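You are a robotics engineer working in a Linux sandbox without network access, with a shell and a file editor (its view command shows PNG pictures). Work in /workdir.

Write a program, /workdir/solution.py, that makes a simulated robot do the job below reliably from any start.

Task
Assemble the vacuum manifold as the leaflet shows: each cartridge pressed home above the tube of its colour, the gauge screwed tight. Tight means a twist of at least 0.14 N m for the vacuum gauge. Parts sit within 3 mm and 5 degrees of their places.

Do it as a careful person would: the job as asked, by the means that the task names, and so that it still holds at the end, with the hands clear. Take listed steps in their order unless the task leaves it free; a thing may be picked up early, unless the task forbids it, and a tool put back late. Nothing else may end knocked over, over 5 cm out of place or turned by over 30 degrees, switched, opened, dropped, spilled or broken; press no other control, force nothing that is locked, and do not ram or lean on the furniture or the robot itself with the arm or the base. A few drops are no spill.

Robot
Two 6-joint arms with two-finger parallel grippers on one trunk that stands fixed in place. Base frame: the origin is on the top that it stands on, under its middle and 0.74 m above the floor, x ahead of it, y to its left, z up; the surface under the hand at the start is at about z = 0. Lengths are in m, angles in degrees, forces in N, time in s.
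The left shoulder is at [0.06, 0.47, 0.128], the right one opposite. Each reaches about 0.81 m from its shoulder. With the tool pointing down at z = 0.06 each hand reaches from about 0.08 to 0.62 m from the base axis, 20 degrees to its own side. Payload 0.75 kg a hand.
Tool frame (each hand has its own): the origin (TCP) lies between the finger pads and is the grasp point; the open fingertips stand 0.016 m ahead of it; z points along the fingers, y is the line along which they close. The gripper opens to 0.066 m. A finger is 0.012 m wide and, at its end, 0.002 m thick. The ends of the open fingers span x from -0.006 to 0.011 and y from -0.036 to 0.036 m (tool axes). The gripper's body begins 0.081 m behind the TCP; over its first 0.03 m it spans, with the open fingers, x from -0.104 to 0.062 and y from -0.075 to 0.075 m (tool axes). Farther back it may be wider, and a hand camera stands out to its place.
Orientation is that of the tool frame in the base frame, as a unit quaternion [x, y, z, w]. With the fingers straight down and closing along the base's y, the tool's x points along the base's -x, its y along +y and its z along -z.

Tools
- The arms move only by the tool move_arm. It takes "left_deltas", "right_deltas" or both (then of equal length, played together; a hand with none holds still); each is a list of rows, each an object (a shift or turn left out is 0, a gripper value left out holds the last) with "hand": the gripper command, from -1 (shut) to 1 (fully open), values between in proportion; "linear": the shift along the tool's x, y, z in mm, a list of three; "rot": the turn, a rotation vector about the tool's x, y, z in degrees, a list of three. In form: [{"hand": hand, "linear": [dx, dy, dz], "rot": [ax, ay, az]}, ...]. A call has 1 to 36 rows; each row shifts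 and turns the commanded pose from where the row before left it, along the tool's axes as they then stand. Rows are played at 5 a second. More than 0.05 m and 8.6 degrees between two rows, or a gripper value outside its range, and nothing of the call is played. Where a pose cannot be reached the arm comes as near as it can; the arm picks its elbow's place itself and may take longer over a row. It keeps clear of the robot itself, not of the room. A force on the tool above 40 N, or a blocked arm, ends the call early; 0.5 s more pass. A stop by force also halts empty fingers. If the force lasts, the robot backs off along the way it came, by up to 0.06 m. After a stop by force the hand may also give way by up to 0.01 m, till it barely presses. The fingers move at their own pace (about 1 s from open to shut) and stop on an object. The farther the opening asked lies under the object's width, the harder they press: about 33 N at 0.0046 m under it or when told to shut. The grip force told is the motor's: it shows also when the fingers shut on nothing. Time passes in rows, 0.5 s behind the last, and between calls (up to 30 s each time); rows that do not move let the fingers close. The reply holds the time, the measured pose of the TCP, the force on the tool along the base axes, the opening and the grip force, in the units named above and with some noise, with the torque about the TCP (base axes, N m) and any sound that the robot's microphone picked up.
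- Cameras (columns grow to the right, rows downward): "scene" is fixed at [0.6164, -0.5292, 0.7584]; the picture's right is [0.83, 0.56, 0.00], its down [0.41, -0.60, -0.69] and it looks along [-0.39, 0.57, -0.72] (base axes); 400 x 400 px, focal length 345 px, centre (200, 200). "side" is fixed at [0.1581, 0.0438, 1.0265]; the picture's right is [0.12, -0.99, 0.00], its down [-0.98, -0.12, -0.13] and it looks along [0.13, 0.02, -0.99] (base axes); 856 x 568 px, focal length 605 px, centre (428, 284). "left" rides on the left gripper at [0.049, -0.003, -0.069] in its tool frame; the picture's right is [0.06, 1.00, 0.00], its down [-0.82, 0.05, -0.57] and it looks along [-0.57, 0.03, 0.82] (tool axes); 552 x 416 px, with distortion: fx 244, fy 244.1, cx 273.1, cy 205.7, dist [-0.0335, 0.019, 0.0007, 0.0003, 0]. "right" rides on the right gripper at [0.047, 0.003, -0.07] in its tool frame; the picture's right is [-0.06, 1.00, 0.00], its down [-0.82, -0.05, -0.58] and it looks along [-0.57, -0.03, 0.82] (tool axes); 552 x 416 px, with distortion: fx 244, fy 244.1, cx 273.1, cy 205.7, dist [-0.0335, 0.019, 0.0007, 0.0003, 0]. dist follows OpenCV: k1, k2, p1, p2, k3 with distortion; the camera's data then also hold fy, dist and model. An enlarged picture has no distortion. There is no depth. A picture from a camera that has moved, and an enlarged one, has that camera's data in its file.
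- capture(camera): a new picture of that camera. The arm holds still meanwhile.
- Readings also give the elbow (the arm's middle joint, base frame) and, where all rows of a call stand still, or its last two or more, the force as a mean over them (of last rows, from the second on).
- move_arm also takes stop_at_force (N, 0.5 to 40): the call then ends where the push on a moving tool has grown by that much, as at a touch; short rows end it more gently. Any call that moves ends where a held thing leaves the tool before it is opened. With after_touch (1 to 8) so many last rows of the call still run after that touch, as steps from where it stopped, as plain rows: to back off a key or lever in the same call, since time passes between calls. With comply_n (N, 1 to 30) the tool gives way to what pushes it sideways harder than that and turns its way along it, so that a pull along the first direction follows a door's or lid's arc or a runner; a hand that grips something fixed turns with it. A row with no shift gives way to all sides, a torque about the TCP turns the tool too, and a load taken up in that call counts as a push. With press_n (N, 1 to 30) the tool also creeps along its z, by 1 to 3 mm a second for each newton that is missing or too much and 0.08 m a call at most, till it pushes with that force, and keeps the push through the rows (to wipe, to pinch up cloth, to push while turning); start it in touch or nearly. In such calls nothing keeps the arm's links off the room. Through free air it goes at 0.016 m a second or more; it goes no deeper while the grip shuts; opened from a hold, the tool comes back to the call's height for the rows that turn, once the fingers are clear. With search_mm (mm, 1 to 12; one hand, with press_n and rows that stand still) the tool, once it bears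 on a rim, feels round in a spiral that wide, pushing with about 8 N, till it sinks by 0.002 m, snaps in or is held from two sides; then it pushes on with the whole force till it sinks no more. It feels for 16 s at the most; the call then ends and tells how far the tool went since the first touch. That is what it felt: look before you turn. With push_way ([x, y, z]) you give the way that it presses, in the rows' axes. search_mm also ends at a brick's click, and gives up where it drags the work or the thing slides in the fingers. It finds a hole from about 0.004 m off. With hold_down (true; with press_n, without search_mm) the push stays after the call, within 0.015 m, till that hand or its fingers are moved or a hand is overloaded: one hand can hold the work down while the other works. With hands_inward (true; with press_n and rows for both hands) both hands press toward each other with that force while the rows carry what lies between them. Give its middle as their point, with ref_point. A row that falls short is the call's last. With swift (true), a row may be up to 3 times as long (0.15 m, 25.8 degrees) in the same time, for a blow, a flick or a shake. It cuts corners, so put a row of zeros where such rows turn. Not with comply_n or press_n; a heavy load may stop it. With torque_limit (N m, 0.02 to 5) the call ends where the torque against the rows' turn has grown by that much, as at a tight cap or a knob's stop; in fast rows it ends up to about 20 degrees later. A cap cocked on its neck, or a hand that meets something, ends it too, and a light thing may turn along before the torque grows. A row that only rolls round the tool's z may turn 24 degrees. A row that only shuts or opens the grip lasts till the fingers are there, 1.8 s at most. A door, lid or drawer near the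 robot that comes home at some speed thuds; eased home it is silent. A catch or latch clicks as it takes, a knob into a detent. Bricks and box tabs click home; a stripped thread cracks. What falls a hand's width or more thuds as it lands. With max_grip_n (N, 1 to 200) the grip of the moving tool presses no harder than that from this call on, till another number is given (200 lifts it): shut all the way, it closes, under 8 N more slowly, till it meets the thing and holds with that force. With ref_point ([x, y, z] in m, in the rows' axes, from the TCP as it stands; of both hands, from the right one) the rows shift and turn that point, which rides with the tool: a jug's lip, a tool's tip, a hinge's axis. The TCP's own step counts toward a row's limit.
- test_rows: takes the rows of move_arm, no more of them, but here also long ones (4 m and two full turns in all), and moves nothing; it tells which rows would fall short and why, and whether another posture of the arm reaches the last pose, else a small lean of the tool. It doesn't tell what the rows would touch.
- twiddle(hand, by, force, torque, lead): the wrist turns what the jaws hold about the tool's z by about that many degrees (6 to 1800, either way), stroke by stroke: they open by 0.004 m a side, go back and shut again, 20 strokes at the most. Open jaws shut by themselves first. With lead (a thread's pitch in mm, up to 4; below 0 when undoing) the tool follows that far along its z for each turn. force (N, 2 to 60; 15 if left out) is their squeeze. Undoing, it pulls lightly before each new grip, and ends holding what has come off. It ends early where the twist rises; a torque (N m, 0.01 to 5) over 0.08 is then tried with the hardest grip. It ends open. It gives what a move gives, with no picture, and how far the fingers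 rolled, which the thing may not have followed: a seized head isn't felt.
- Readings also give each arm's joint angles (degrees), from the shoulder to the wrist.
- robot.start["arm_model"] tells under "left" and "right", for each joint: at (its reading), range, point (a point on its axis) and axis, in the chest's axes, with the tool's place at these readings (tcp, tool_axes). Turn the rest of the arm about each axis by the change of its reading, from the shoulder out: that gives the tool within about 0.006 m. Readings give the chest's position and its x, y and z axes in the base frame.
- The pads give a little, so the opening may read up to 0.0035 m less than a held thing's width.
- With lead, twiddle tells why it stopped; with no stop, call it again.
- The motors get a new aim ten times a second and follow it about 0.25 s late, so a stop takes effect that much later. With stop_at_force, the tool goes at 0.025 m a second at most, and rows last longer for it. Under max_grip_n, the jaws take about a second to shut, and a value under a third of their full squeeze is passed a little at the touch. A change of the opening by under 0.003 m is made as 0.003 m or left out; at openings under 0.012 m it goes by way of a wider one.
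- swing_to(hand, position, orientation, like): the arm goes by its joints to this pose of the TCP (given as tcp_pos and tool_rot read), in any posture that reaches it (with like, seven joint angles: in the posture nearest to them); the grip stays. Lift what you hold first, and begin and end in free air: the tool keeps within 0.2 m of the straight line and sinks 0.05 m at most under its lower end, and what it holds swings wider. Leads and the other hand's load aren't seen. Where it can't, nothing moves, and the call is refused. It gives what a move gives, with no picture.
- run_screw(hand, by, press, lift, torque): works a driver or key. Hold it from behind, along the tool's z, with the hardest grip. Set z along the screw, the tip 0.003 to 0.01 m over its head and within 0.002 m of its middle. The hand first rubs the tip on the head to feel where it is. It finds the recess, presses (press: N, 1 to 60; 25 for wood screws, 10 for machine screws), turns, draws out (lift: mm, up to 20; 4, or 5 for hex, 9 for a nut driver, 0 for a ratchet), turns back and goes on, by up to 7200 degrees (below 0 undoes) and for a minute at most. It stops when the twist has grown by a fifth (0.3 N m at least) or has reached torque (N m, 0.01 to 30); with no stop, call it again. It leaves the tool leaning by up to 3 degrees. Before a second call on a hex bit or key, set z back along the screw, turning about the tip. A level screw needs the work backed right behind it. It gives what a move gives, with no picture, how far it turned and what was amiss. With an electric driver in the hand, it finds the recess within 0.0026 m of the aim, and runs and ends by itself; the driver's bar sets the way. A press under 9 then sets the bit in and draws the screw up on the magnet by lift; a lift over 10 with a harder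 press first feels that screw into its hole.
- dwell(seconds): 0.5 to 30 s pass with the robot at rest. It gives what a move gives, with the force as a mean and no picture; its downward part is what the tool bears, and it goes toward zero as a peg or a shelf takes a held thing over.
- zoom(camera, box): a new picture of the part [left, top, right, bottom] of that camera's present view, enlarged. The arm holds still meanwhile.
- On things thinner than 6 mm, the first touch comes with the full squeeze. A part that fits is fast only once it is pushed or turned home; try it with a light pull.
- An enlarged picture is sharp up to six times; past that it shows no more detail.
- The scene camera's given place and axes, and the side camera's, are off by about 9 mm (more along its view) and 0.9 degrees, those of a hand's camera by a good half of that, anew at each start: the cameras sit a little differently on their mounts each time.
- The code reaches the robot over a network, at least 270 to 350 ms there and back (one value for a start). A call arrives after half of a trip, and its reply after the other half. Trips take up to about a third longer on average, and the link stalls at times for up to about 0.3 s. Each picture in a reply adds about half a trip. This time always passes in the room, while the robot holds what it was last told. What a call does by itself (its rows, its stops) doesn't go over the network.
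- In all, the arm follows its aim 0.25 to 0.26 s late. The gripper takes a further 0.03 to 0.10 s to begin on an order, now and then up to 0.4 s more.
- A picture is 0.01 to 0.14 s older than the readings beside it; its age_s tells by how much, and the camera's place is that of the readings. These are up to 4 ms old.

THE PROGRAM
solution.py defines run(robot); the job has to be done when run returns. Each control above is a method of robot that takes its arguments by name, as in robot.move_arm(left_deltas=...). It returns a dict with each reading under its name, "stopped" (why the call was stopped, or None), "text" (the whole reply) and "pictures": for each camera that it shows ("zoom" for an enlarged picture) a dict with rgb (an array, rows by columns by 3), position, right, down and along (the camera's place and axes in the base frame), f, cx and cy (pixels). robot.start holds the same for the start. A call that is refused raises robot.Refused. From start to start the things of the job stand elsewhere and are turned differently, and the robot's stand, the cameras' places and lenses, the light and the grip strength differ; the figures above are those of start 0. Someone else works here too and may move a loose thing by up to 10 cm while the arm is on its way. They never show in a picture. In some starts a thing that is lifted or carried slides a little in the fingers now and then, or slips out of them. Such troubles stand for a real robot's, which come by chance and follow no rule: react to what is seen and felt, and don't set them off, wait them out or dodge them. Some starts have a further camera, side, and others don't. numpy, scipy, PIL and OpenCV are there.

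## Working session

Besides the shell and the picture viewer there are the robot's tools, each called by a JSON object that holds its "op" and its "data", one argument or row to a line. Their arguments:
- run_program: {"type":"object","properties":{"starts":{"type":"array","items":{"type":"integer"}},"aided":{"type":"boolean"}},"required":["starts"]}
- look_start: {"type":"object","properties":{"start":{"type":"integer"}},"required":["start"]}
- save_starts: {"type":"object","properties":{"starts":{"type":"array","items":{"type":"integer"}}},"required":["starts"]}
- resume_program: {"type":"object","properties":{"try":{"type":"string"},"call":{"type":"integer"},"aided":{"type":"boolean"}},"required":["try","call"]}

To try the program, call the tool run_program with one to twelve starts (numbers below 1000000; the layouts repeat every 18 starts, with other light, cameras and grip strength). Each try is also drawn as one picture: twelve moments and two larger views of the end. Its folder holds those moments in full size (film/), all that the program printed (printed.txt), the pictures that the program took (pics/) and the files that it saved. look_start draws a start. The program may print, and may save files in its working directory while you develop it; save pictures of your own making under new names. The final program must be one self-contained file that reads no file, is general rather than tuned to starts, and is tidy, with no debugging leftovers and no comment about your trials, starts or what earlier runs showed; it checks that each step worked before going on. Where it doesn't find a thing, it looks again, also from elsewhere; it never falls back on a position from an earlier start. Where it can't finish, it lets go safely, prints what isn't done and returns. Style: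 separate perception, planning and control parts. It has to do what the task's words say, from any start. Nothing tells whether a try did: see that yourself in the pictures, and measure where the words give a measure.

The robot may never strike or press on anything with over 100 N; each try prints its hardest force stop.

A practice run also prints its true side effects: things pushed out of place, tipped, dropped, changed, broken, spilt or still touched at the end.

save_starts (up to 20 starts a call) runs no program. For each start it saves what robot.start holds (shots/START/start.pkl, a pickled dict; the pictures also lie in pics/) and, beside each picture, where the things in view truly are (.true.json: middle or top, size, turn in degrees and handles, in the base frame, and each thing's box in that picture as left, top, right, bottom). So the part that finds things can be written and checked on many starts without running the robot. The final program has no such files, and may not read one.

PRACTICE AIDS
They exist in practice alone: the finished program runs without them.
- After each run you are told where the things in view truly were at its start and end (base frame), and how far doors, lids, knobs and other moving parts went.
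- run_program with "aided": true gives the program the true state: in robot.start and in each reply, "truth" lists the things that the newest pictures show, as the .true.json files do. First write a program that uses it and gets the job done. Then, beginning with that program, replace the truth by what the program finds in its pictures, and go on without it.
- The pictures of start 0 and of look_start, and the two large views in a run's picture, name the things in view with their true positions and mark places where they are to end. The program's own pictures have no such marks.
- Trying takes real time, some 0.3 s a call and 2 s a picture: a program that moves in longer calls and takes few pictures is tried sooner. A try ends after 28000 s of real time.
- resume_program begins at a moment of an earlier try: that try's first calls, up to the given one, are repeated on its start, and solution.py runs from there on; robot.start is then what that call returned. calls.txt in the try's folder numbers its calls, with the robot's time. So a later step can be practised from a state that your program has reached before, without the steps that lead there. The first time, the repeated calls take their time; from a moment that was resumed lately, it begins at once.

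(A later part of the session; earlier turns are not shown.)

```bash
cd /workdir; cmp solution.py runs/054_start149/solution.py && echo same; cat src/a_*.py src/b_*.py
```

```text
same
"""Assembles the vacuum manifold: rack, tubes, lid, gauge and cartridges.

Perception fits the things' known shapes to the hand cameras' pictures, and with them the arms' errors.
Planning picks hand, grasp, route and viewpoint. Control moves the soft arms. Each step is looked at
afterwards and done again if it has not worked.
"""

import contextlib
import functools
import itertools
import operator

import cv2
import numpy as np
from scipy.linalg import cho_factor, cho_solve, eigvalsh
from scipy.spatial.distance import cdist
from scipy.spatial.transform import Rotation

MM = 1e-3
DEG = np.pi / 180
EX, EY, EZ = np.eye(3)


class Trouble(Exception):
    """A step did not go as planned."""


# =============================================================================
# Geometry: rigid poses are 4 x 4 matrices, lengths are in m, angles in radians
# =============================================================================

def unit(v):
    v = np.asarray(v, float)
    return v / np.maximum(np.linalg.norm(v, axis=-1, keepdims=True), 1e-12)


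def wrap(angle):
    return (angle + np.pi) % (2 * np.pi) - np.pi


def crossing(v):
    """The matrix that takes the cross product with v."""
    return np.array([[0, -v[2], v[1]], [v[2], 0, -v[0]], [-v[1], v[0], 0]])


def rotation(vector):
    return cv2.Rodrigues(np.asarray(vector, float))[0]


def rotation_vector(matrix):
    return Rotation.from_matrix(matrix).as_rotvec()


def pose(position=(0, 0, 0), axes=None):
    T = np.eye(4)
    T[:3, 3] = position
    if axes is not None:
        T[:3, :3] = axes
    return T


def turn(vector):
    return pose(axes=rotation(vector))


def flat_pose(x, y, yaw, z=0.0):
    return pose((x, y, z), rotation(EZ * yaw))


def inverse(T):
    return pose(-T[:3, :3].T @ T[:3, 3], T[:3, :3].T)


def apply(T, points):
    return np.asarray(points, float) @ T[:3, :3].T + T[:3, 3]


def shifted(T, shift):
    """T moved by a vector that is given in the outer frame."""
    return pose(T[:3, 3] + shift, T[:3, :3])


def step(twist):
    """The pose of a small step: three shifts and a rotation vector."""
    return pose(twist[:3], rotation(twist[3:]))


def twist_of(T):
    return np.r_[T[:3, 3], rotation_vector(T[:3, :3])]


def between(A, B, share):
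    """The pose that lies the given share of the way from A to B."""
    return A @ step(twist_of(inverse(A) @ B) * share)


def apart(A, B):
    """Distance and angle between two poses."""
    d = twist_of(inverse(A) @ B)
    return np.linalg.norm(d[:3]), np.linalg.norm(d[3:])


def angle_between(a, b):
    return np.arccos(np.clip(unit(a) @ unit(b), -1, 1))


def tool_down(position, yaw, lean=0.0):
    """A tool pose with the fingers down and the tool's x at this yaw. A lean lowers the camera's side."""
    return pose(position, rotation(EZ * yaw) @ np.diag([1, -1, -1]) @ rotation(-EY * lean))


class Kinematics:
    """One arm: a waist, a shoulder and an elbow, then a wrist whose three axes meet."""

    JOINTS = [0, 1, 3, 4, 5, 6]

    def __init__(self, model, chest):
        pick = lambda key: np.array(model[key], float)[self.JOINTS]
        at, axes, points = pick("at") * DEG, unit(pick("axis")), pick("point") + chest
        self.limits = pick("range") * DEG
        self.signs = np.where([1, 0, 0, 1, 0, 1], np.sign(axes[0, 2]), 1.0)
        self.shoulder = points[1]
        upper = points[2] - points[1]
        self.upper = np.linalg.norm(upper)
        outward = np.cross(axes[1], EZ)
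        self.crook = np.arctan2(upper @ outward, upper[2]) - at[1]
        self.fore = np.linalg.norm(points[4] - points[2])
        self.hand = np.linalg.norm(np.array(model["tcp"]) + chest - points[4])

    def chain(self, q):
        """The tool's pose, and each joint's axis and a point on it."""
        R, axes, frames = np.eye(3), [], []
        for axis, sign, angle in zip((EZ, EY, EY, EZ, EY, EZ), self.signs, q):
            axes.append(R @ axis * sign)
            R = R @ rotation(axis * sign * angle)
            frames.append(R)
        elbow = self.shoulder + frames[1] @ [np.sin(self.crook), 0, np.cos(self.crook)] * self.upper
        wrist = elbow + frames[2][:, 2] * self.fore
        points = np.array([self.shoulder, self.shoulder, elbow, wrist, wrist, wrist])
        return pose(wrist + R[:, 2] * self.hand, R), np.array(axes), points

    def forward(self, q):
        return self.chain(q)[0]

    def jacobian(self, q):
        """The TCP's shift and turn (base axes) for each joint's turn."""
        T, axes, points = self.chain(q)
        return np.hstack([np.cross(axes, T[:3, 3] - points), axes]).T

    def gravity(self, q):
        """The torque that the arm's own weight puts on each joint, in N m."""
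        T, axes, points = self.chain(q)
        masses = ((points[1:3].mean(0), 0.8, 2), (points[2:4].mean(0), 0.7, 3), (apply(T, (-0.01, 0, -0.12)), 0.8, 6))
        levers = axes[:, 0] * -points[:, 1] + axes[:, 1] * points[:, 0]
        return sum(-9.81 * mass * (axes[:, 0] * c[1] - axes[:, 1] * c[0] + levers) * (np.arange(6) < borne_by)
                   for c, mass, borne_by in masses)

    def solve(self, T):
        """The joint angles for this pose with the elbow up and the wrist bent forwards, or None."""
        reach = T[:3, 3] - T[:3, 2] * self.hand - self.shoulder
        span = np.linalg.norm(reach)
        if not abs(self.upper - self.fore) + 0.02 < span < self.upper + self.fore:
            return None
        corner = lambda a, b, c: np.arccos((a * a + b * b - c * c) / (2 * a * b))
        waist = np.arctan2(reach[1], reach[0])
        upper = np.arctan2(np.hypot(*reach[:2]), reach[2]) - corner(self.upper, span, self.fore)
        fore = upper + np.pi - corner(self.upper, self.fore, span)
        W = (rotation(EZ * waist) @ rotation(EY * fore)).T @ T[:3, :3]
        wrist = np.arctan2(W[1, 2], W[0, 2]), np.arccos(min(W[2, 2], 1)), np.arctan2(W[2, 1], -W[2, 0])
        return np.array([waist, upper - self.crook, fore - upper + self.crook, *wrist]) * self.signs

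    def room(self, q):
        """How far the joints are from the nearest end of their range."""
        return min((q - self.limits[:, 0]).min(), (self.limits[:, 1] - q).min())


# =============================================================================
# Shapes: the things of the job as boxes and round rods (sizes in mm, z up from the foot)
# =============================================================================

# PALE is white that may be shaded, ANY may have any colour, VAGUE has no edge to go by, and GLASS hides nothing.
TABLE, WHITE, PALE, GREY, BLACK, DARK, WOOD, BRASS, RED, YELLOW, BLUE, ANY, VAGUE, GLASS = range(14)


class Solids:
    """Boxes and round rods, each with a frame at its middle, half sizes and a colour."""

    def __init__(self, frames, halves, rounds, colours):
        self.frames, self.halves, self.rounds, self.colours = frames, halves, rounds, colours

    def fields(self):
        return self.frames, self.halves, self.rounds, self.colours

    def __len__(self):
        return len(self.frames)

    def __add__(self, other):
        return Solids(*(np.concatenate(pair) for pair in zip(self.fields(), other.fields())))

    def __getitem__(self, chosen):
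        return Solids(*(field[chosen] for field in self.fields()))

    def placed(self, T):
        return Solids(T @ self.frames, self.halves, self.rounds, self.colours)

    def corners(self):
        signs = np.array(list(itertools.product((-1, 1), repeat=3)))
        return np.vstack([apply(T, signs * half) for T, half in zip(self.frames, self.halves)])

    def surface(self):
        """Points along the edges, to stand for the solids where room is checked."""
        points = self.edges(EX, 0.012)[0]
        return points[np.unique((points / 0.008).round(), axis=0, return_index=True)[1]]

    def local(self, points):
        return (points[None] - self.frames[:, None, :3, 3]) @ self.frames[:, :3, :3]

    def distances(self, points):
        """The signed distance of each point from the nearest solid."""
        p = np.abs(self.local(points))
        p[self.rounds, :, 0] = np.hypot(p[self.rounds, :, 0], p[self.rounds, :, 1])
        p[self.rounds, :, 1] = -1
        x, y, z = (p - self.halves[:, None]).transpose(2, 0, 1)
        outside = np.sqrt(np.maximum(x, 0) ** 2 + np.maximum(y, 0) ** 2 + np.maximum(z, 0) ** 2)
        return (outside + np.minimum(np.maximum(np.maximum(x, y), z), 0)).min(0)

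    def cast(self, eye, targets):
        """For rays from the eye to the targets: the share of the way to the first hit, the solid
        that is hit, and the normal there (zero on a rod's round side)."""
        o = self.local(eye[None])
        d = (targets - eye)[None] @ self.frames[:, :3, :3] + 1e-12
        middle, half = -o / d, np.abs(self.halves[:, None] / d)
        near, far = middle - half, middle + half
        r = self.rounds
        a, b = (d[r, :, :2] ** 2).sum(2), (d[r, :, :2] * o[r, :, :2]).sum(2)
        square = b * b - a * ((o[r, :, :2] ** 2).sum(2) - self.halves[r, :1] ** 2)
        root = np.where(square > 0, np.sqrt(np.abs(square)), -a)
        near[r, :, 0] = near[r, :, 1] = (-b - root) / a
        far[r, :, 0] = far[r, :, 1] = (-b + root) / a
        enter = np.maximum(np.maximum(near[..., 0], near[..., 1]), near[..., 2])
        leave = np.minimum(np.minimum(far[..., 0], far[..., 1]), far[..., 2])
        enter[(enter >= leave) | (enter <= 0)] = np.inf
        index, rays = enter.argmin(0), np.arange(len(targets))
        axis = near[index, rays].argmax(1)
        normal = -np.sign(d[index, rays, axis])[:, None] * self.frames[index, :3, axis]
        return enter[index, rays], index, normal * ~(r[index] & (axis < 2))[:, None]

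    def edges(self, eye, spacing):
        """Points along all edges and along the rods' outlines as seen from the eye, with tangents."""
        found = []
        for T, half, is_round in zip(self.frames, self.halves, self.rounds):
            if is_round:
                count = max(14, int(2 * np.pi * half[0] / spacing))
                angles = np.arange(count) * 2 * np.pi / count
                ring = np.column_stack([np.cos(angles), np.sin(angles), np.zeros(count)])
                ends = (1, -1) if half[2] > 0.1 * MM else (1,)
                pieces = [(ring * half[0] + EZ * half[2] * s, np.cross(EZ, ring)) for s in ends]
                x, y, _ = apply(inverse(T), eye)
                spread = np.arccos(min(1, half[0] / max(np.hypot(x, y), 1e-9)))
                for angle in np.arctan2(y, x) + np.array([spread, -spread]):
                    side = half[0] * np.array([np.cos(angle), np.sin(angle), 0])
                    pieces.append(segment(side - EZ * half[2], side + EZ * half[2], spacing))
            else:
                pieces = []
                for axis, s, t in itertools.product(range(3), (1, -1), (1, -1)):
                    end = half * np.roll([1, s, t], axis)
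                    pieces.append(segment(end * np.roll([-1, 1, 1], axis), end, spacing))
            found += [(apply(T, points), tangents @ T[:3, :3].T) for points, tangents in pieces]
        return np.vstack([p for p, _ in found]), np.vstack([t for _, t in found])


def segment(a, b, spacing):
    count = int(np.linalg.norm(b - a) / spacing + 0.3)
    shares = (np.arange(count)[:, None] + 0.5) / max(count, 1)
    return a + (b - a) * shares, np.tile(unit(b - a), (count, 1))


def box(x, y, z, colour, is_round=False):
    """x, y and z are (from, to), or a half size about zero."""
    ends = np.array([(-s, s) if np.isscalar(s) else s for s in (x, y, z)], float) * MM
    return Solids(pose(ends.mean(1))[None], np.diff(ends).T / 2, np.array([is_round]), np.array([colour]))


def rod(x, y, radius, z, colour):
    return box((x - radius, x + radius), (y - radius, y + radius), z, colour, True)


def disc(x, y, radius, z, colour=ANY):
    """A round mark on a top face, such as the mouth of a hole."""
    return rod(x, y, radius, (z - 0.02, z + 0.02), colour)


def joined(parts):
    return functools.reduce(operator.add, parts)


PLACES = {RED: -68, YELLOW: -34, BLUE: 0}
STAND_SLOTS = [(-80, -30), (-30, -30), (20, -30)]
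SOCKET_X = 70

TABLE_AREA = np.array([[-0.04, -0.60], [0.76, 0.60]])
TABLE_TOP = box(*TABLE_AREA.T / MM, (-30, 0), TABLE)
POLE = rod(0, 0, 55, (0, 40), DARK) + rod(0, 0, 22, (40, 1000), DARK)
TANK = joined([
    box(108, 42, (0.5, 5.5), BLACK),
    box(100, (23.5, 29), (6, 106), GLASS), box(100, (-29, -23.5), (6, 106), GLASS),
    box((94.5, 100), 29, (6, 106), GLASS), box((-100, -94.5), 29, (6, 106), GLASS),
    (rod(0, 0, 9, (100, 108), BRASS) + rod(0, 0, 4.2, (108, 129.5), BRASS)).placed(
        pose((0, 0, 40 * MM), rotation(EY * 90 * DEG)))])
HANDLE = box((22.3, 51.7), 4, (46, 83), GREY)
RACK = joined([
    box(92.5, 21.5, (41, 46), GREY), box(92.5, 21.5, (1, 6), GREY), box(86, 21.45, (6, 6.05), ANY),
    box((-85, 18), 16.5, (6, 13), ANY), box((86, 92), 21.5, (6, 41), GREY), box((-92, -86), 21.5, (6, 41), GREY),
    HANDLE, *(disc(x, 0, 8.7, 46) for x in PLACES.values())])
RACK_TWINS = [pose(23.5 * MM * EZ) @ turn(axis * np.pi) @ pose(-23.5 * MM * EZ) for axis in np.eye(3)]
LID = joined([
    box(100, 29, (8, 18), WHITE), box(92.5, 21.5, (2, 8), BLACK), box(93.5, 22.5, (0, 8), GLASS),
    rod(SOCKET_X, 0, 9.3, (18, 32), BRASS), disc(SOCKET_X, 0, 6.1, 32),
    *(rod(x, 0, 7.1, (18, 30.8), BLACK) for x in PLACES.values())])
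STAND = joined([box(110, 55, (0, 32), WOOD), *(disc(x, -y, 8.3, 32) for x, y in STAND_SLOTS)])
GAUGE = joined([rod(0, 0, 21, (19, 38), BLACK), disc(0, 0, 19.3, 38, WHITE), rod(0, 0, 5, (0, 19), BRASS)])
LEAFLET = joined([
    (box(210.5, (0, 0.1), (4, 303), WHITE) + box(210, (0.1, 40), (25, 240), GLASS)).placed(
        pose((0, -97.5 * MM, 0), rotation(EX * -28.8 * DEG))),
    box(210, (-92, 90), (0, 8), GLASS),
    box(200, (0, 1), (0, 265), ANY).placed(pose((0, 96 * MM, 0), rotation(EX * 10 * DEG)))])


def tube_shape(colour):
    return joined([rod(0, 0, 8.15, (3.5, 43.5), WHITE), rod(0, 0, 8.15, (43.5, 74.5), colour),
                   rod(0, 0, 8.15, (74.5, 75), WHITE), disc(0, 0, 6.76, 75), rod(0, 0, 6, (0, 3.5), VAGUE)])


def cartridge_shape(colour):
    return joined([rod(0, 0, 1.9, (0, 7.8), WHITE), rod(0, 0, 7.75, (7.8, 10.3), VAGUE),
                   rod(0, 0, 7.75, (10.3, 34.5), WHITE), rod(0, 0, 7.75, (34.5, 66.7), colour),
                   rod(0, 0, 7.75, (66.7, 68.8), WHITE), rod(0, 0, 10.6, (68.8, 71), WHITE), disc(0, 0, 6.25, 71)])


# The hand in its tool frame. A finger tapers to its tip; the pad's middle lies a little off the TCP.

PAD_X, TIP_Z, FULL_GAP = 3.4 * MM, 16 * MM, 66 * MM
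PAD = np.array([PAD_X, 0, TIP_Z - 5 * MM])


def finger_section(back, gap):
    """A finger's extent in x and y, and its z, this far behind the tip."""
    return ((-1.45 * MM - 0.273 * back, 8.5 * MM + 0.218 * back),
            (gap / 2 + 0.052 * back, gap / 2 + 0.85 * MM + 0.385 * back), TIP_Z - back)


def finger_hulls(gap, margin):
    """The corners of convex bodies that hold the fingers."""
    grow = np.array([-margin, margin])
    blade = [(x, y, z + margin) for xs, ys, z in (finger_section(back, gap) for back in (0, 0.06))
             for x in xs + grow for y in ys + grow]
    root = box((-24, 32), (gap / MM / 2 + 2, gap / MM / 2 + 30), (-64, -42), DARK).corners()
    return [np.array(body) * [1, side, 1] for body in (blade, root) for side in (1, -1)]


def spheres(points, radius):
    return np.column_stack([points, np.full(len(points), radius)])


def row_of_spheres(a, b, radius, count):
    return spheres(np.linspace(a, b, count), radius)


HAND_BODY = MM * np.vstack([
    row_of_spheres((-10, -66, -90), (-10, 66, -90), 22, 7), row_of_spheres((20, -66, -90), (20, 66, -90), 22, 7),
    row_of_spheres((53, 0, -83), (30, 0, -100), 22, 2), row_of_spheres((0, 0, -125), (0, 0, -165), 48, 2),
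    row_of_spheres((-88, -10, -116), (-88, 10, -116), 40, 2), row_of_spheres((-50, 0, -125), (-50, 0, -125), 30, 1)])


@functools.lru_cache(64)
def hand_spheres(gap):
    """Spheres (x, y, z, radius) that stand for the hand: bare points on the blades, then its body."""
    blade = [(x, y, z, 0) for back in np.array([0, 5, 10, 16, 22, 28, 35, 42, 50]) * MM
             for xs, ys, z in [finger_section(back, gap)] for x in np.linspace(*xs, 3) for y in ys]
    root = row_of_spheres((-14 * MM, gap / 2 + 0.016, -0.054), (20 * MM, gap / 2 + 0.016, -0.054), 0.018, 3)
    finger = np.vstack([blade, root])
    return np.vstack([finger, finger * [1, -1, 1, 1], HAND_BODY])


def arm_spheres(joints):
    """Spheres that stand for an arm's foot and links, given a point on each joint."""
    shoulder, elbow, wrist = joints[1:4]
    return np.vstack([spheres([shoulder - 0.05 * EZ], 0.1), row_of_spheres(shoulder, elbow, 0.045, 6),
                      row_of_spheres(elbow, wrist, 0.045, 7)])


def placed_spheres(T, balls):
    return np.column_stack([apply(T, balls[:, :3]), balls[:, 3]])
```

```bash
cd /workdir; cat src/e_*.py src/i_*.py
```

```text
# =============================================================================
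# Perception, part 3: taking pictures and finding the things in them
# =============================================================================

FREE_ON_TABLE, PROPPED = spread_of((100, 100, 0.3), (0.15, 0.15, 30)), spread_of((100, 100, 10), (9, 9, 30))
NUDGED = spread_of((5, 5, 0.5), (0.3, 0.3, 4))


class Shot:
    """A hand camera's picture with the chain that the camera hung on."""

    def __init__(self, hand, view):
        self.hand, self.view, self.camera = hand, view, (*hand.chain(), hand.mount)
        self.seen = set()

    def pose(self):
        return follow(self.camera)[0]

    def overlooks(self, spot):
        """Whether this spot of the table is in the picture and not far away."""
        point = apply(inverse(self.pose()), np.r_[spot, 0])
        return point[2] > 0 and np.linalg.norm(point) < 0.65 and bool(self.view.shows(self.view.project(point)))


class Eyes:
    FAINT_FIT, GOOD_FIT, SURE_FIT, CLEAR_FIT = 0.3, 0.5, 0.6, 0.68

    def __init__(self, robot, world):
        self.robot, self.world, self.rng = robot, world, np.random.default_rng(0)
        self.finger_fits = []

    def shoot(self, hand, close_on=None):
        """Takes a picture, enlarged around the given solids where that pays."""
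        window = self.window(hand, close_on) if close_on else None
        if window:
            picture = self.robot.zoom(camera=hand.name, box=window)["pictures"]["zoom"]
        else:
            picture = self.robot.capture(camera=hand.name)["pictures"][hand.name]
        for moved in self.world.hands:
            if moved is hand or self.world.held_by(moved):
                moved.add_wobble()
        shot = Shot(hand, View(picture))
        self.balance(shot)
        if not window and hand.gap > 0.05 and not self.world.held_by(hand):
            self.see_fingers(shot)
        self.cover_robot(shot.view, hand, shot.pose())
        return shot

    def window(self, hand, solids):
        corners = apply(inverse(hand.pose() @ hand.mount.local()), solids.corners())
        pixels, size = hand.lens.project(corners), hand.lens.size
        low, high = np.clip(pixels.min(0) - 15, 0, size), np.clip(pixels.max(0) + 15, 0, size)
        finest = hand.lens.focal * 0.25 * MM / np.median(np.linalg.norm(corners, axis=1))
        half = max(*((high - low) / size), finest, 1 / 6) * size / 2
        middle = np.clip((low + high) / 2, half, size - half)
        return np.r_[middle - half, middle + half].astype(int).tolist() if half[0] < 0.4 * size[0] else None

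    def balance(self, shot):
        """Judges all colours against the table's, taken from the greenest pixels where it should show."""
        view, camera, hand = shot.view, shot.pose(), shot.hand
        pixels = (np.mgrid[0.02:1:0.03, 0.02:1:0.03].reshape(2, -1).T * view.size)
        targets = apply(camera, view.rays(pixels))
        reach, index, _ = self.world.solids().cast(camera[:3, 3], targets)
        spots = (camera[:3, 3] + (targets - camera[:3, 3]) * np.minimum(reach, 9)[:, None])[:, :2]
        rgb = view.soft[view.nearest(pixels)] + 1
        rgb = rgb[(index == 0) & ((spots > TABLE_AREA[0]) & (spots < TABLE_AREA[1])).all(1)
                  & (rgb[:, 1] > 0.4 * np.percentile(rgb[:, 1], 80))]
        if len(rgb) > 30 or hand.table_rgb is None:
            greenness = rgb[:, 1] / rgb[:, 0]
            table = np.median(rgb[greenness >= np.percentile(greenness, 70)], 0)
            for _ in range(3):
                alike = (np.abs(colour_features(rgb, table)) < (0.05, 0.08, 0.6)).all(1)
                table = np.median(rgb[alike], 0) if alike.any() else table
            hand.table_rgb = table
        view.classify(hand.table_rgb)

    def cover_robot(self, view, hand, camera):
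        """Leaves out the hand's own fingers, and of the other arm all that is not behind its load."""
        for hull in finger_hulls(hand.gap, 1.2 * MM):
            view.cover(apply(inverse(hand.mount.local()), hull))
        other = self.world.other(hand)
        tool = inverse(camera) @ other.pose()
        depth = apply(tool, PAD)[2] if self.world.held_by(other) else np.inf
        balls = placed_spheres(inverse(camera), other.spheres(other.joints()))
        view.cover_spheres(balls[(balls[:, 2] < depth) & (balls[:, 3] > 0)])
        for hull in finger_hulls(other.gap, 1.5 * MM):
            if 0.05 < apply(tool, hull)[:, 2].min() < depth:
                view.cover(apply(tool, hull))

    def see_fingers(self, shot):
        """The open fingertips show how the camera sits on the hand."""
        if self.finger_fits.count(shot.hand) < 3:
            guess, covariance = self.world.expect((shot.hand.mount,), ())
            fit = fit_shape(shot.view, lambda T: finger_outline(shot.hand.gap, inverse(T)[:3, 3]),
                            guess, covariance, self.rng)
            if fit and fit.quality > 0.7:
                self.world.add(Sighting((shot.hand.mount,), (), fit))
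                self.finger_fits.append(shot.hand)

    def outliner(self, view, thing, at):
        """A function that gives the thing's outline for a pose in the camera, were the thing at `at`."""
        here = thing.pose() if thing.known() else None
        others = [self.world.solids(thing).placed(inverse(at))]
        for other in self.world.things:
            if other is not thing and other.known():
                if other.rides_on(thing):
                    others.append(other.solids().placed(inverse(here)))
                elif other.parent in self.world.hands:
                    others.append(other.solids().placed(inverse(at)))
        return lambda T: outline_of(thing.shape, joined(others), inverse(T)[:3, 3], at[2, :3], 1 / view.focal)

    def sight(self, shot, thing):
        """A sighting of a known thing near where it is expected, or None."""
        guess, covariance = self.world.expect(shot.camera, thing.chain())
        if inverse(guess)[:3, 3] @ guess[2, :3] > thing.shape.halves.max():
            return None
        doubt = np.sqrt(np.trace(covariance[:3, :3]))
        if doubt > 0.012 and thing.parent is None:
            yaws = np.arange(-15, 16, 3) * DEG
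            fits = self.fits_around(shot, thing, thing.pose(), 0.015 + 2 * doubt, yaws, 1, FREE_ON_TABLE)
            fit = fits[0] if fits else None
        else:
            fit = fit_shape(shot.view, self.outliner(shot.view, thing, thing.pose()), guess, covariance, self.rng,
                            leniency=0.6)
        if fit is None or fit.quality < self.GOOD_FIT:
            return None
        sighting = Sighting(shot.camera, thing.chain(), fit, thing.exactness)
        return sighting if self.world.surprise(sighting) < 6 else None

    def track(self, shot, thing, good=GOOD_FIT):
        """Fits a known thing to a picture. True if it is where it was expected."""
        if thing not in shot.seen and thing.known():
            sighting = self.sight(shot, thing)
            if sighting and sighting.fit.quality >= good:
                self.world.add(sighting)
                shot.seen.add(thing)
        return thing in shot.seen

    def track_all(self, shot, things):
        """Tracks things. Where none shows of those that stand together, they may have been nudged."""
        for thing in things:
            self.track(shot, thing)
        for root in [thing for thing in things if thing.known() and thing.parent is None]:
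            group, placement = [thing for thing in things if thing.rides_on(root)], root.placement
            if not shot.seen.intersection(group):
                root.loosen(NUDGED)
                if not any([self.track(shot, thing, self.SURE_FIT) for thing in group]):
                    root.placement = placement

    def choose(self, shot, thing, places, good=SURE_FIT, judge=lambda fit: fit.quality):
        """Puts a thing at the first (parent, placement) that no later one clearly beats in the picture.
        False if the picture shows it at none."""
        best = thing.parent, thing.placement, None
        for thing.parent, thing.placement in places:
            sighting = self.sight(shot, thing)
            if sighting and judge(sighting.fit) > good:
                best, good = (thing.parent, thing.placement, sighting), judge(sighting.fit) + 0.04
        thing.parent, thing.placement, sighting = best
        if sighting:
            self.world.add(sighting)
            shot.seen.add(thing)
        return sighting is not None

    def tell_from_twins(self, shot, thing):
        """Turns a loose thing over, or end for end, if its mark then shows better."""
        if thing.twins and thing.parent is None:
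            twins = [(None, Placement(thing.pose() @ twin, spread_of(2, 2))) for twin in thing.twins]
            self.choose(shot, thing, [(None, thing.placement), *twins], 0.35, lambda fit: fit.quality_of(thing.mark))

    def parts_in_view(self, shot, thing, fit):
        """For each solid of a fitted thing: the share that is in view, and the share where bare table shows."""
        parts = thing.shape[thing.shape.colours < ANY].placed(fit.T)
        grid = np.mgrid[-0.6:0.7:0.3, -0.6:0.7:0.3, -0.8:0.9:0.4].reshape(3, -1).T
        pixels = shot.view.project(np.array([apply(T, grid * half) for T, half in zip(parts.frames, parts.halves)]))
        shown = shot.view.shows(pixels)
        return shown.mean(1), (shown * shot.view.like(TABLE, pixels)).mean(1)

    def fits_around(self, shot, thing, rest, radius, yaws, keep, spread):
        """Fits from the best places of a scan around a pose, the best first."""
        camera, fits = shot.pose(), []
        middle = apply(rest, thing.middle)[:2]
        seen_from = unit(camera[:3, 3] - apply(rest, thing.middle)) if spread is PROPPED else EZ
        centred = shifted(rest, -np.r_[middle, 0])
        for place in scan(shot.view, camera, thing.shape, centred, middle, radius, yaws, keep, seen_from):
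            placement = Placement(place, spread, apply(place, thing.middle))
            guess, covariance = self.world.expect(shot.camera, (placement,))
            sight, up = unit(inverse(guess)[:3, 3] - thing.middle), place[2, :3]
            pinned = np.zeros((6, 6))
            pinned[:3, :3] = (np.eye(3) - np.outer(sight, sight)) / (3 * MM + spread[2] / 2) ** 2
            pinned[3:, 3:] = np.outer(up, up) / (4 * DEG + spread[3] / 2) ** 2
            covariance = np.linalg.inv(np.linalg.inv(covariance) + pinned)
            outliner = self.outliner(shot.view, thing, place)
            fit = fit_shape(shot.view, outliner, guess, covariance, self.rng)
            if fit and spread is PROPPED:
                fit = fit_shape(shot.view, outliner, fit.T, covariance / 4, self.rng)
            fits.append(fit)
        return sorted(filter(None, fits), key=lambda fit: -fit.quality)

    def hues(self, shot, band, others):
        """How much of a round band is seen to be of each marking colour, from 0 to 1."""
        camera, (radius, _, half) = shot.pose(), band.halves[0]
        grid = np.mgrid[-0.5:0.6:0.5, -0.5:0.6:0.5, -0.8:0.9:0.2].reshape(3, -1).T
        points = apply(band.frames[0], grid * (radius, radius, half))
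        _, index, normal = (band + others[others.colours != GLASS]).cast(camera[:3, 3], points)
        pixels = shot.view.project(apply(inverse(camera), points))
        seen = (index == 0) & ~normal.any(1) & shot.view.shows(pixels)
        return {colour: (shot.view.like(colour, pixels) * seen).mean() for colour in PLACES}

    def is_plausible(self, shot, thing, fit, sunk=0.0):
        """Whether a fit shows the thing whole, resting on something, in free space but for a share that may be
        sunk in a hole, and with a colour of its own that does not come from another thing. A large thing may
        have knocked small ones out of its way."""
        shown = self.parts_in_view(shot, thing, fit)[0] / thing.exactness
        if shown.min() < 0.3 or shown.mean() < 0.8:
            return False
        knocked = [other for other in self.world.rolling() if other not in shot.seen and not thing.is_round]
        T, others = shot.pose() @ fit.T, self.world.solids(thing, *knocked)
        points = apply(T, np.vstack([thing.middle, thing.shape.surface()]))
        distances = others[1:].distances(points)
        if distances[0] < 4 * MM or (distances < -3.5 * MM).mean() > sunk or others.distances(points).min() > 8 * MM:
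            return False
        band = thing.shape[np.isin(thing.shape.colours, list(PLACES))].placed(T)
        if not len(band):
            return True
        hues, alike = self.hues(shot, band, others), others[others.colours == band.colours[0]]
        if len(alike) and np.isfinite(alike.cast(shot.pose()[:3, 3], band.frames[:, :3, 3])[0][0]):
            return False
        return hues[band.colours[0]] >= max(0.15, *hues.values())

    def candidates(self, shot, thing, rests, radius, spread):
        """Each (fit, rest) for a thing that lies as in one of these poses, within a radius of it and turned in
        any way, the best first."""
        yaws = np.arange(0, 360, 10 if thing.is_round else 5) * DEG
        fits = [(fit, rest) for rest in rests for fit in self.fits_around(shot, thing, rest, radius, yaws, 3, spread)
                if self.parts_in_view(shot, thing, fit)[1].max() < 0.5]
        return sorted(fits, key=lambda pair: -pair[0].quality)

    def hunches(self, shot, thing, rests, radius):
        """Distinct poses in which a thing may lie propped on something, the likeliest first."""
        found, (least, sunk) = [], (self.FAINT_FIT, 0.2) if thing.is_round else (self.SURE_FIT, 0)
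        for fit, _ in self.candidates(shot, thing, rests, radius, PROPPED):
            T = shot.pose() @ fit.T
            is_new = all(np.linalg.norm(apply(T - other, thing.middle)) > 0.015 for other in found)
            if fit.quality > least and is_new and self.is_plausible(shot, thing, fit, sunk):
                found.append(T)
        return found

    def discover(self, shot, thing, rests, least=GOOD_FIT):
        """Searches the table for a thing. True if it is found beyond doubt, though from below its ends look alike."""
        fits = self.candidates(shot, thing, rests, 1.0, FREE_ON_TABLE)
        good = [(fit, rest) for fit, rest in fits
                if fit.quality >= self.GOOD_FIT and self.is_plausible(shot, thing, fit)]
        if not good or good[0][0].quality < least:
            return False
        best, rest = good[0]
        rivals = [(fit, 0.06) for fit, _ in good] + [(fit, -0.02) for fit, _ in fits if not thing.is_round]
        turn_shows = not thing.is_round and rest[2, 2] > -0.5
        for fit, lead in rivals:
            distance, angle = apart(fit.T, best.T)
            if (distance > 0.015 or turn_shows and angle > 20 * DEG) and fit.quality + lead > best.quality:
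                return False
        thing.put(None, settled(shot.pose() @ best.T, rest), FREE_ON_TABLE)
        self.world.add(Sighting(shot.camera, thing.chain(), best, thing.exactness))
        shot.seen.add(thing)
        return True


def settled(T, rest):
    """The pose nearest to T in which a thing rests on the table in the given way."""
    D = T @ inverse(rest)
    return flat_pose(*D[:2, 3], np.arctan2(D[1, 0] - D[0, 1], D[0, 0] + D[1, 1])) @ rest


# =============================================================================
# Looking around: the first survey, closer views, and the search for what is lost
# =============================================================================

# Joint angles from which a hand camera overlooks its half of the table, well above all things.
OVERLOOKS = np.array([[25, -19, 87, 32, 75, 108], [-2, -35, 110, 48, 92, 76], [67, -13, 74, -14, 96, 28],
                      [46, -28, 88, -32, 108, -101], [109, -23, 91, -38, 93, -161]]) * DEG
MORE_OVERLOOKS = np.array([[75, -14, 82, -32, 86, -130], [37, -28, 88, 32, 107, 103],
                           [62, -25, 96, 13, 69, 120]]) * DEG
LEVELS, TILTS = np.array([6, 20, 32, 56, 80, 110]) * MM, np.array([0, 25, 45, 68, 90, 180]) * DEG
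LEANS = np.array([(roll, 0, 0) for roll in (30, -30, 60, -60, 120, -120, 150, -150)] + [(0, 25, 0), (0, -25, 0)]) * DEG
UNSURVEYED = box((60, 900), 650, (0, 110), ANY) + box((430, 900), 450, (0, 265), ANY)


class Scout:
    def __init__(self, eyes, body):
        self.eyes, self.body, self.world = eyes, body, eyes.world
        self.rng = np.random.default_rng(0)

    def look(self, hand, things, close_on=None):
        """Takes a picture from where the hand is and fits these things to it."""
        shot = self.eyes.shoot(hand, close_on)
        self.eyes.track_all(shot, things)
        return shot

    def free_hands(self):
        return [hand for hand in self.world.hands if not self.world.held_by(hand)]

    def go_to_view(self, solids, hidden_by, distances, slant, earlier):
        """Takes a free hand to a new viewpoint on some solids, and gives that hand."""
        views = [(*viewpoint(Room(self.world, hand, self.body.obstacles(hand)), solids, hidden_by, distances,
                             slant, earlier, self.rng), hand) for hand in self.free_hands()]
        _, posture, hand = min(views, key=lambda view: view[0])
        self.body.travel(hand, posture, FULL_GAP)
        earlier.append(apply(hand.pose(), hand.mount.T[:3, 3]))
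        return hand

    def overlook(self, postures):
        for hand in self.free_hands():
            for posture in postures:
                self.body.travel(hand, posture, FULL_GAP)
                yield self.eyes.shoot(hand)

    def survey(self, large, small):
        """Finds the things that lie about, the large ones first and the clearest of those. Gives the pictures."""
        shots, self.body.keep_out = [], [UNSURVEYED]
        for postures in (OVERLOOKS, MORE_OVERLOOKS):
            shots += self.overlook(postures)
            for wanted, least in ((large, Eyes.CLEAR_FIT), (large, Eyes.GOOD_FIT), (large + small, Eyes.GOOD_FIT)):
                for shot in shots:
                    for thing in wanted:
                        self.eyes.track(shot, thing)
                    for thing in wanted:
                        if not thing.known():
                            self.eyes.discover(shot, thing, thing.rests[:1], least)
            if all(thing.known() for thing in large + small):
                break
        self.body.keep_out = []
        return shots

    def verify(self, thing, seen_from=()):
        """Looks at a thing from new viewpoints until it is seen. If it isn't, it is lost."""
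        earlier = list(seen_from)
        for slant in (20, 35, 35):
            hand = self.go_to_view(thing.solids(), self.world.solids(thing), (0.16, 0.3), slant * DEG, earlier)
            shot = self.look(hand, thing.family(), close_on=thing.solids())
            if thing in shot.seen:
                return self.eyes.tell_from_twins(shot, thing)
        thing.lose()

    def inspect(self, things):
        """Looks at things that stand together, and again at each one that does not show."""
        solids = joined([thing.solids() for thing in things])
        hand = self.go_to_view(solids, self.world.solids(*things), (0.22, 0.35), 45 * DEG, [])
        seen = self.look(hand, things[0].family() + things, close_on=solids).seen
        for thing in things:
            if thing not in seen:
                self.verify(thing)

    def search_views(self, thing):
        """Pictures from around the place where a thing was last, then of the whole table."""
        if thing.last_pose is not None:
            half, earlier = max(90, 1.5 * thing.shape.halves.max() / MM), []
            around = box(half, half, (0, 10), ANY).placed(flat_pose(*thing.last_pose[:2, 3], 0))
            for slant in (15, 25, 25):
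                yield self.eyes.shoot(self.go_to_view(around, self.world.solids(), (0.26, 0.42), slant * DEG, earlier))
        yield from self.overlook(np.vstack([OVERLOOKS, MORE_OVERLOOKS]))

    def find(self, thing, sites):
        """Searches the table, and these sites, for a lost thing."""
        for hand in self.world.hands:
            if hand.pose()[2, 3] < 0.15:
                self.body.arms[hand].back_off(EZ * (0.16 - hand.pose()[2, 3]))
        height = np.ptp(thing.shape.corners()[:, 2]) / MM
        self.body.keep_out = [box((60, 900), 650, (0, min(height + 35, 120)), ANY)]
        try:
            for shot in self.search_views(thing):
                self.eyes.track_all(shot, [other for other in self.world.things if other.parent is None])
                if self.recognise(shot, thing, sites):
                    self.verify(thing, seen_from=[shot.pose()[:3, 3]])
                    self.assign(thing, sites)
                    if thing.known():
                        return self.world.displace(thing)
        finally:
            self.body.keep_out = []
        raise Trouble(f"the {thing.name} cannot be found")

    def assign(self, thing, sites):
        """A thing that was taken for loose, but stands at one of these sites, rides on that site's parent."""
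        for site in sites:
            if thing.known() and thing.parent is None and site.parent.known():
                if site.is_entered_by(thing) if thing.is_round else site.seats(thing):
                    thing.put(site.parent, inverse(site.parent.pose()) @ thing.pose(), spread_of(2, 2))
                    self.verify(thing)

    def recognise(self, shot, thing, sites):
        """Whether a lost thing shows on the table, propped on something where it fell, or at one of these sites."""
        places = [(site.parent, Placement(site.local, spread_of((2, 2, 4), 3)))
                  for site in sites if site.parent.known()]
        return (self.eyes.discover(shot, thing, thing.rests) or self.recognise_propped(shot, thing)
                or self.eyes.choose(shot, thing, places))

    def recognise_propped(self, shot, thing):
        """Tries many heights and tilts near where a thing was lost, and enlarges the likeliest spots."""
        if thing.last_pose is None or not thing.grasps or not shot.overlooks(thing.last_pose[:2, 3]):
            return False
        if thing.is_round:
            ways = [(turn(EY * tilt), level) for tilt in TILTS for level in LEVELS]
        else:
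            ways = [*itertools.product(thing.rests, LEVELS[[0, 1, 2, -1]]), *((turn(lean), 2 * MM) for lean in LEANS)]
        rests = [shifted(T, (*thing.last_pose[:2, 3], level - thing.shape.placed(T).surface()[:, 2].min()))
                 for T, level in ways]
        for T in self.eyes.hunches(shot, thing, rests, 0.2)[:4]:
            sight = unit(apply(T, thing.middle) - shot.pose()[:3, 3])
            guesses = [shifted(T, sight * farther * MM) for farther in (0, -10, 10, -20, 20)]
            places = [(None, Placement(guess, spread_of(4, 7), apply(guess, thing.middle))) for guess in guesses]
            if self.eyes.choose(self.eyes.shoot(shot.hand, thing.shape.placed(T)), thing, places):
                return True
        return False
```

```bash
cd /workdir; grep -n "#" solution.py | grep -v "# ====" | cut -c1-170; echo; grep -n -i "print(\|open(\|pickle\|truth\|debug\|trial\|start [0-9]\|run [0-9]\|TODO\|sleep\|import " solution.py | cut -c1-150; awk 'length>120' solution.py | wc -l
```

```text
29:# Geometry: rigid poses are 4 x 4 matrices, lengths are in m, angles in radians
178:# Shapes: the things of the job as boxes and round rods (sizes in mm, z up from the foot)
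181:# PALE is white that may be shaded, ANY may have any colour, VAGUE has no edge to go by, and GLASS hides nothing.
340:# The hand in its tool frame. A finger tapers to its tip; the pad's middle lies a little off the TCP.
397:# Perception, part 1: finding a shape's pose in one picture
400:# How each colour looks in sun, light and shade: middle and spread of its redness, blueness and
401:# log brightness, all against the table's colour.
695:# Perception, part 2: one estimate of the arms' errors and of all things' places
696:#
697:# Whatever is seen hangs on a chain of links from the table, and so does each camera. The
698:# links' unknowns are fitted to all sightings at once, so every picture also calibrates its arm.
981:# Perception, part 3: taking pictures and finding the things in them
1254:# Planning, part 1: postures, clearance and routes
1376:# Planning, part 2: which hand takes a thing, how it holds it, and where it looks from
1731:# Control: moving a soft arm with friction in its joints to where it is meant to be
1916:# Looking around: the first survey, closer views, and the search for what is lost
1919:# Joint angles from which a hand camera overlooks its half of the table, well above all things.
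2057:# Handling: taking a thing, putting it in its place, and screwing it in
2421:# The job, in the leaflet's order: rack, tubes, lid, gauge, cartridges
2440:# The ways in which a thing can come to rest on the table, the usual one first.

8:import contextlib
9:import functools
10:import itertools
11:import operator
13:import cv2
14:import numpy as np
15:from scipy.linalg import cho_factor, cho_solve, eigvalsh
16:from scipy.spatial.distance import cdist
17:from scipy.spatial.transform import Rotation
2600:        print("The manifold is assembled.")
2603:        print(f"Stopped: {reason}. Not done: {left or 'the last check'}.")
0
```

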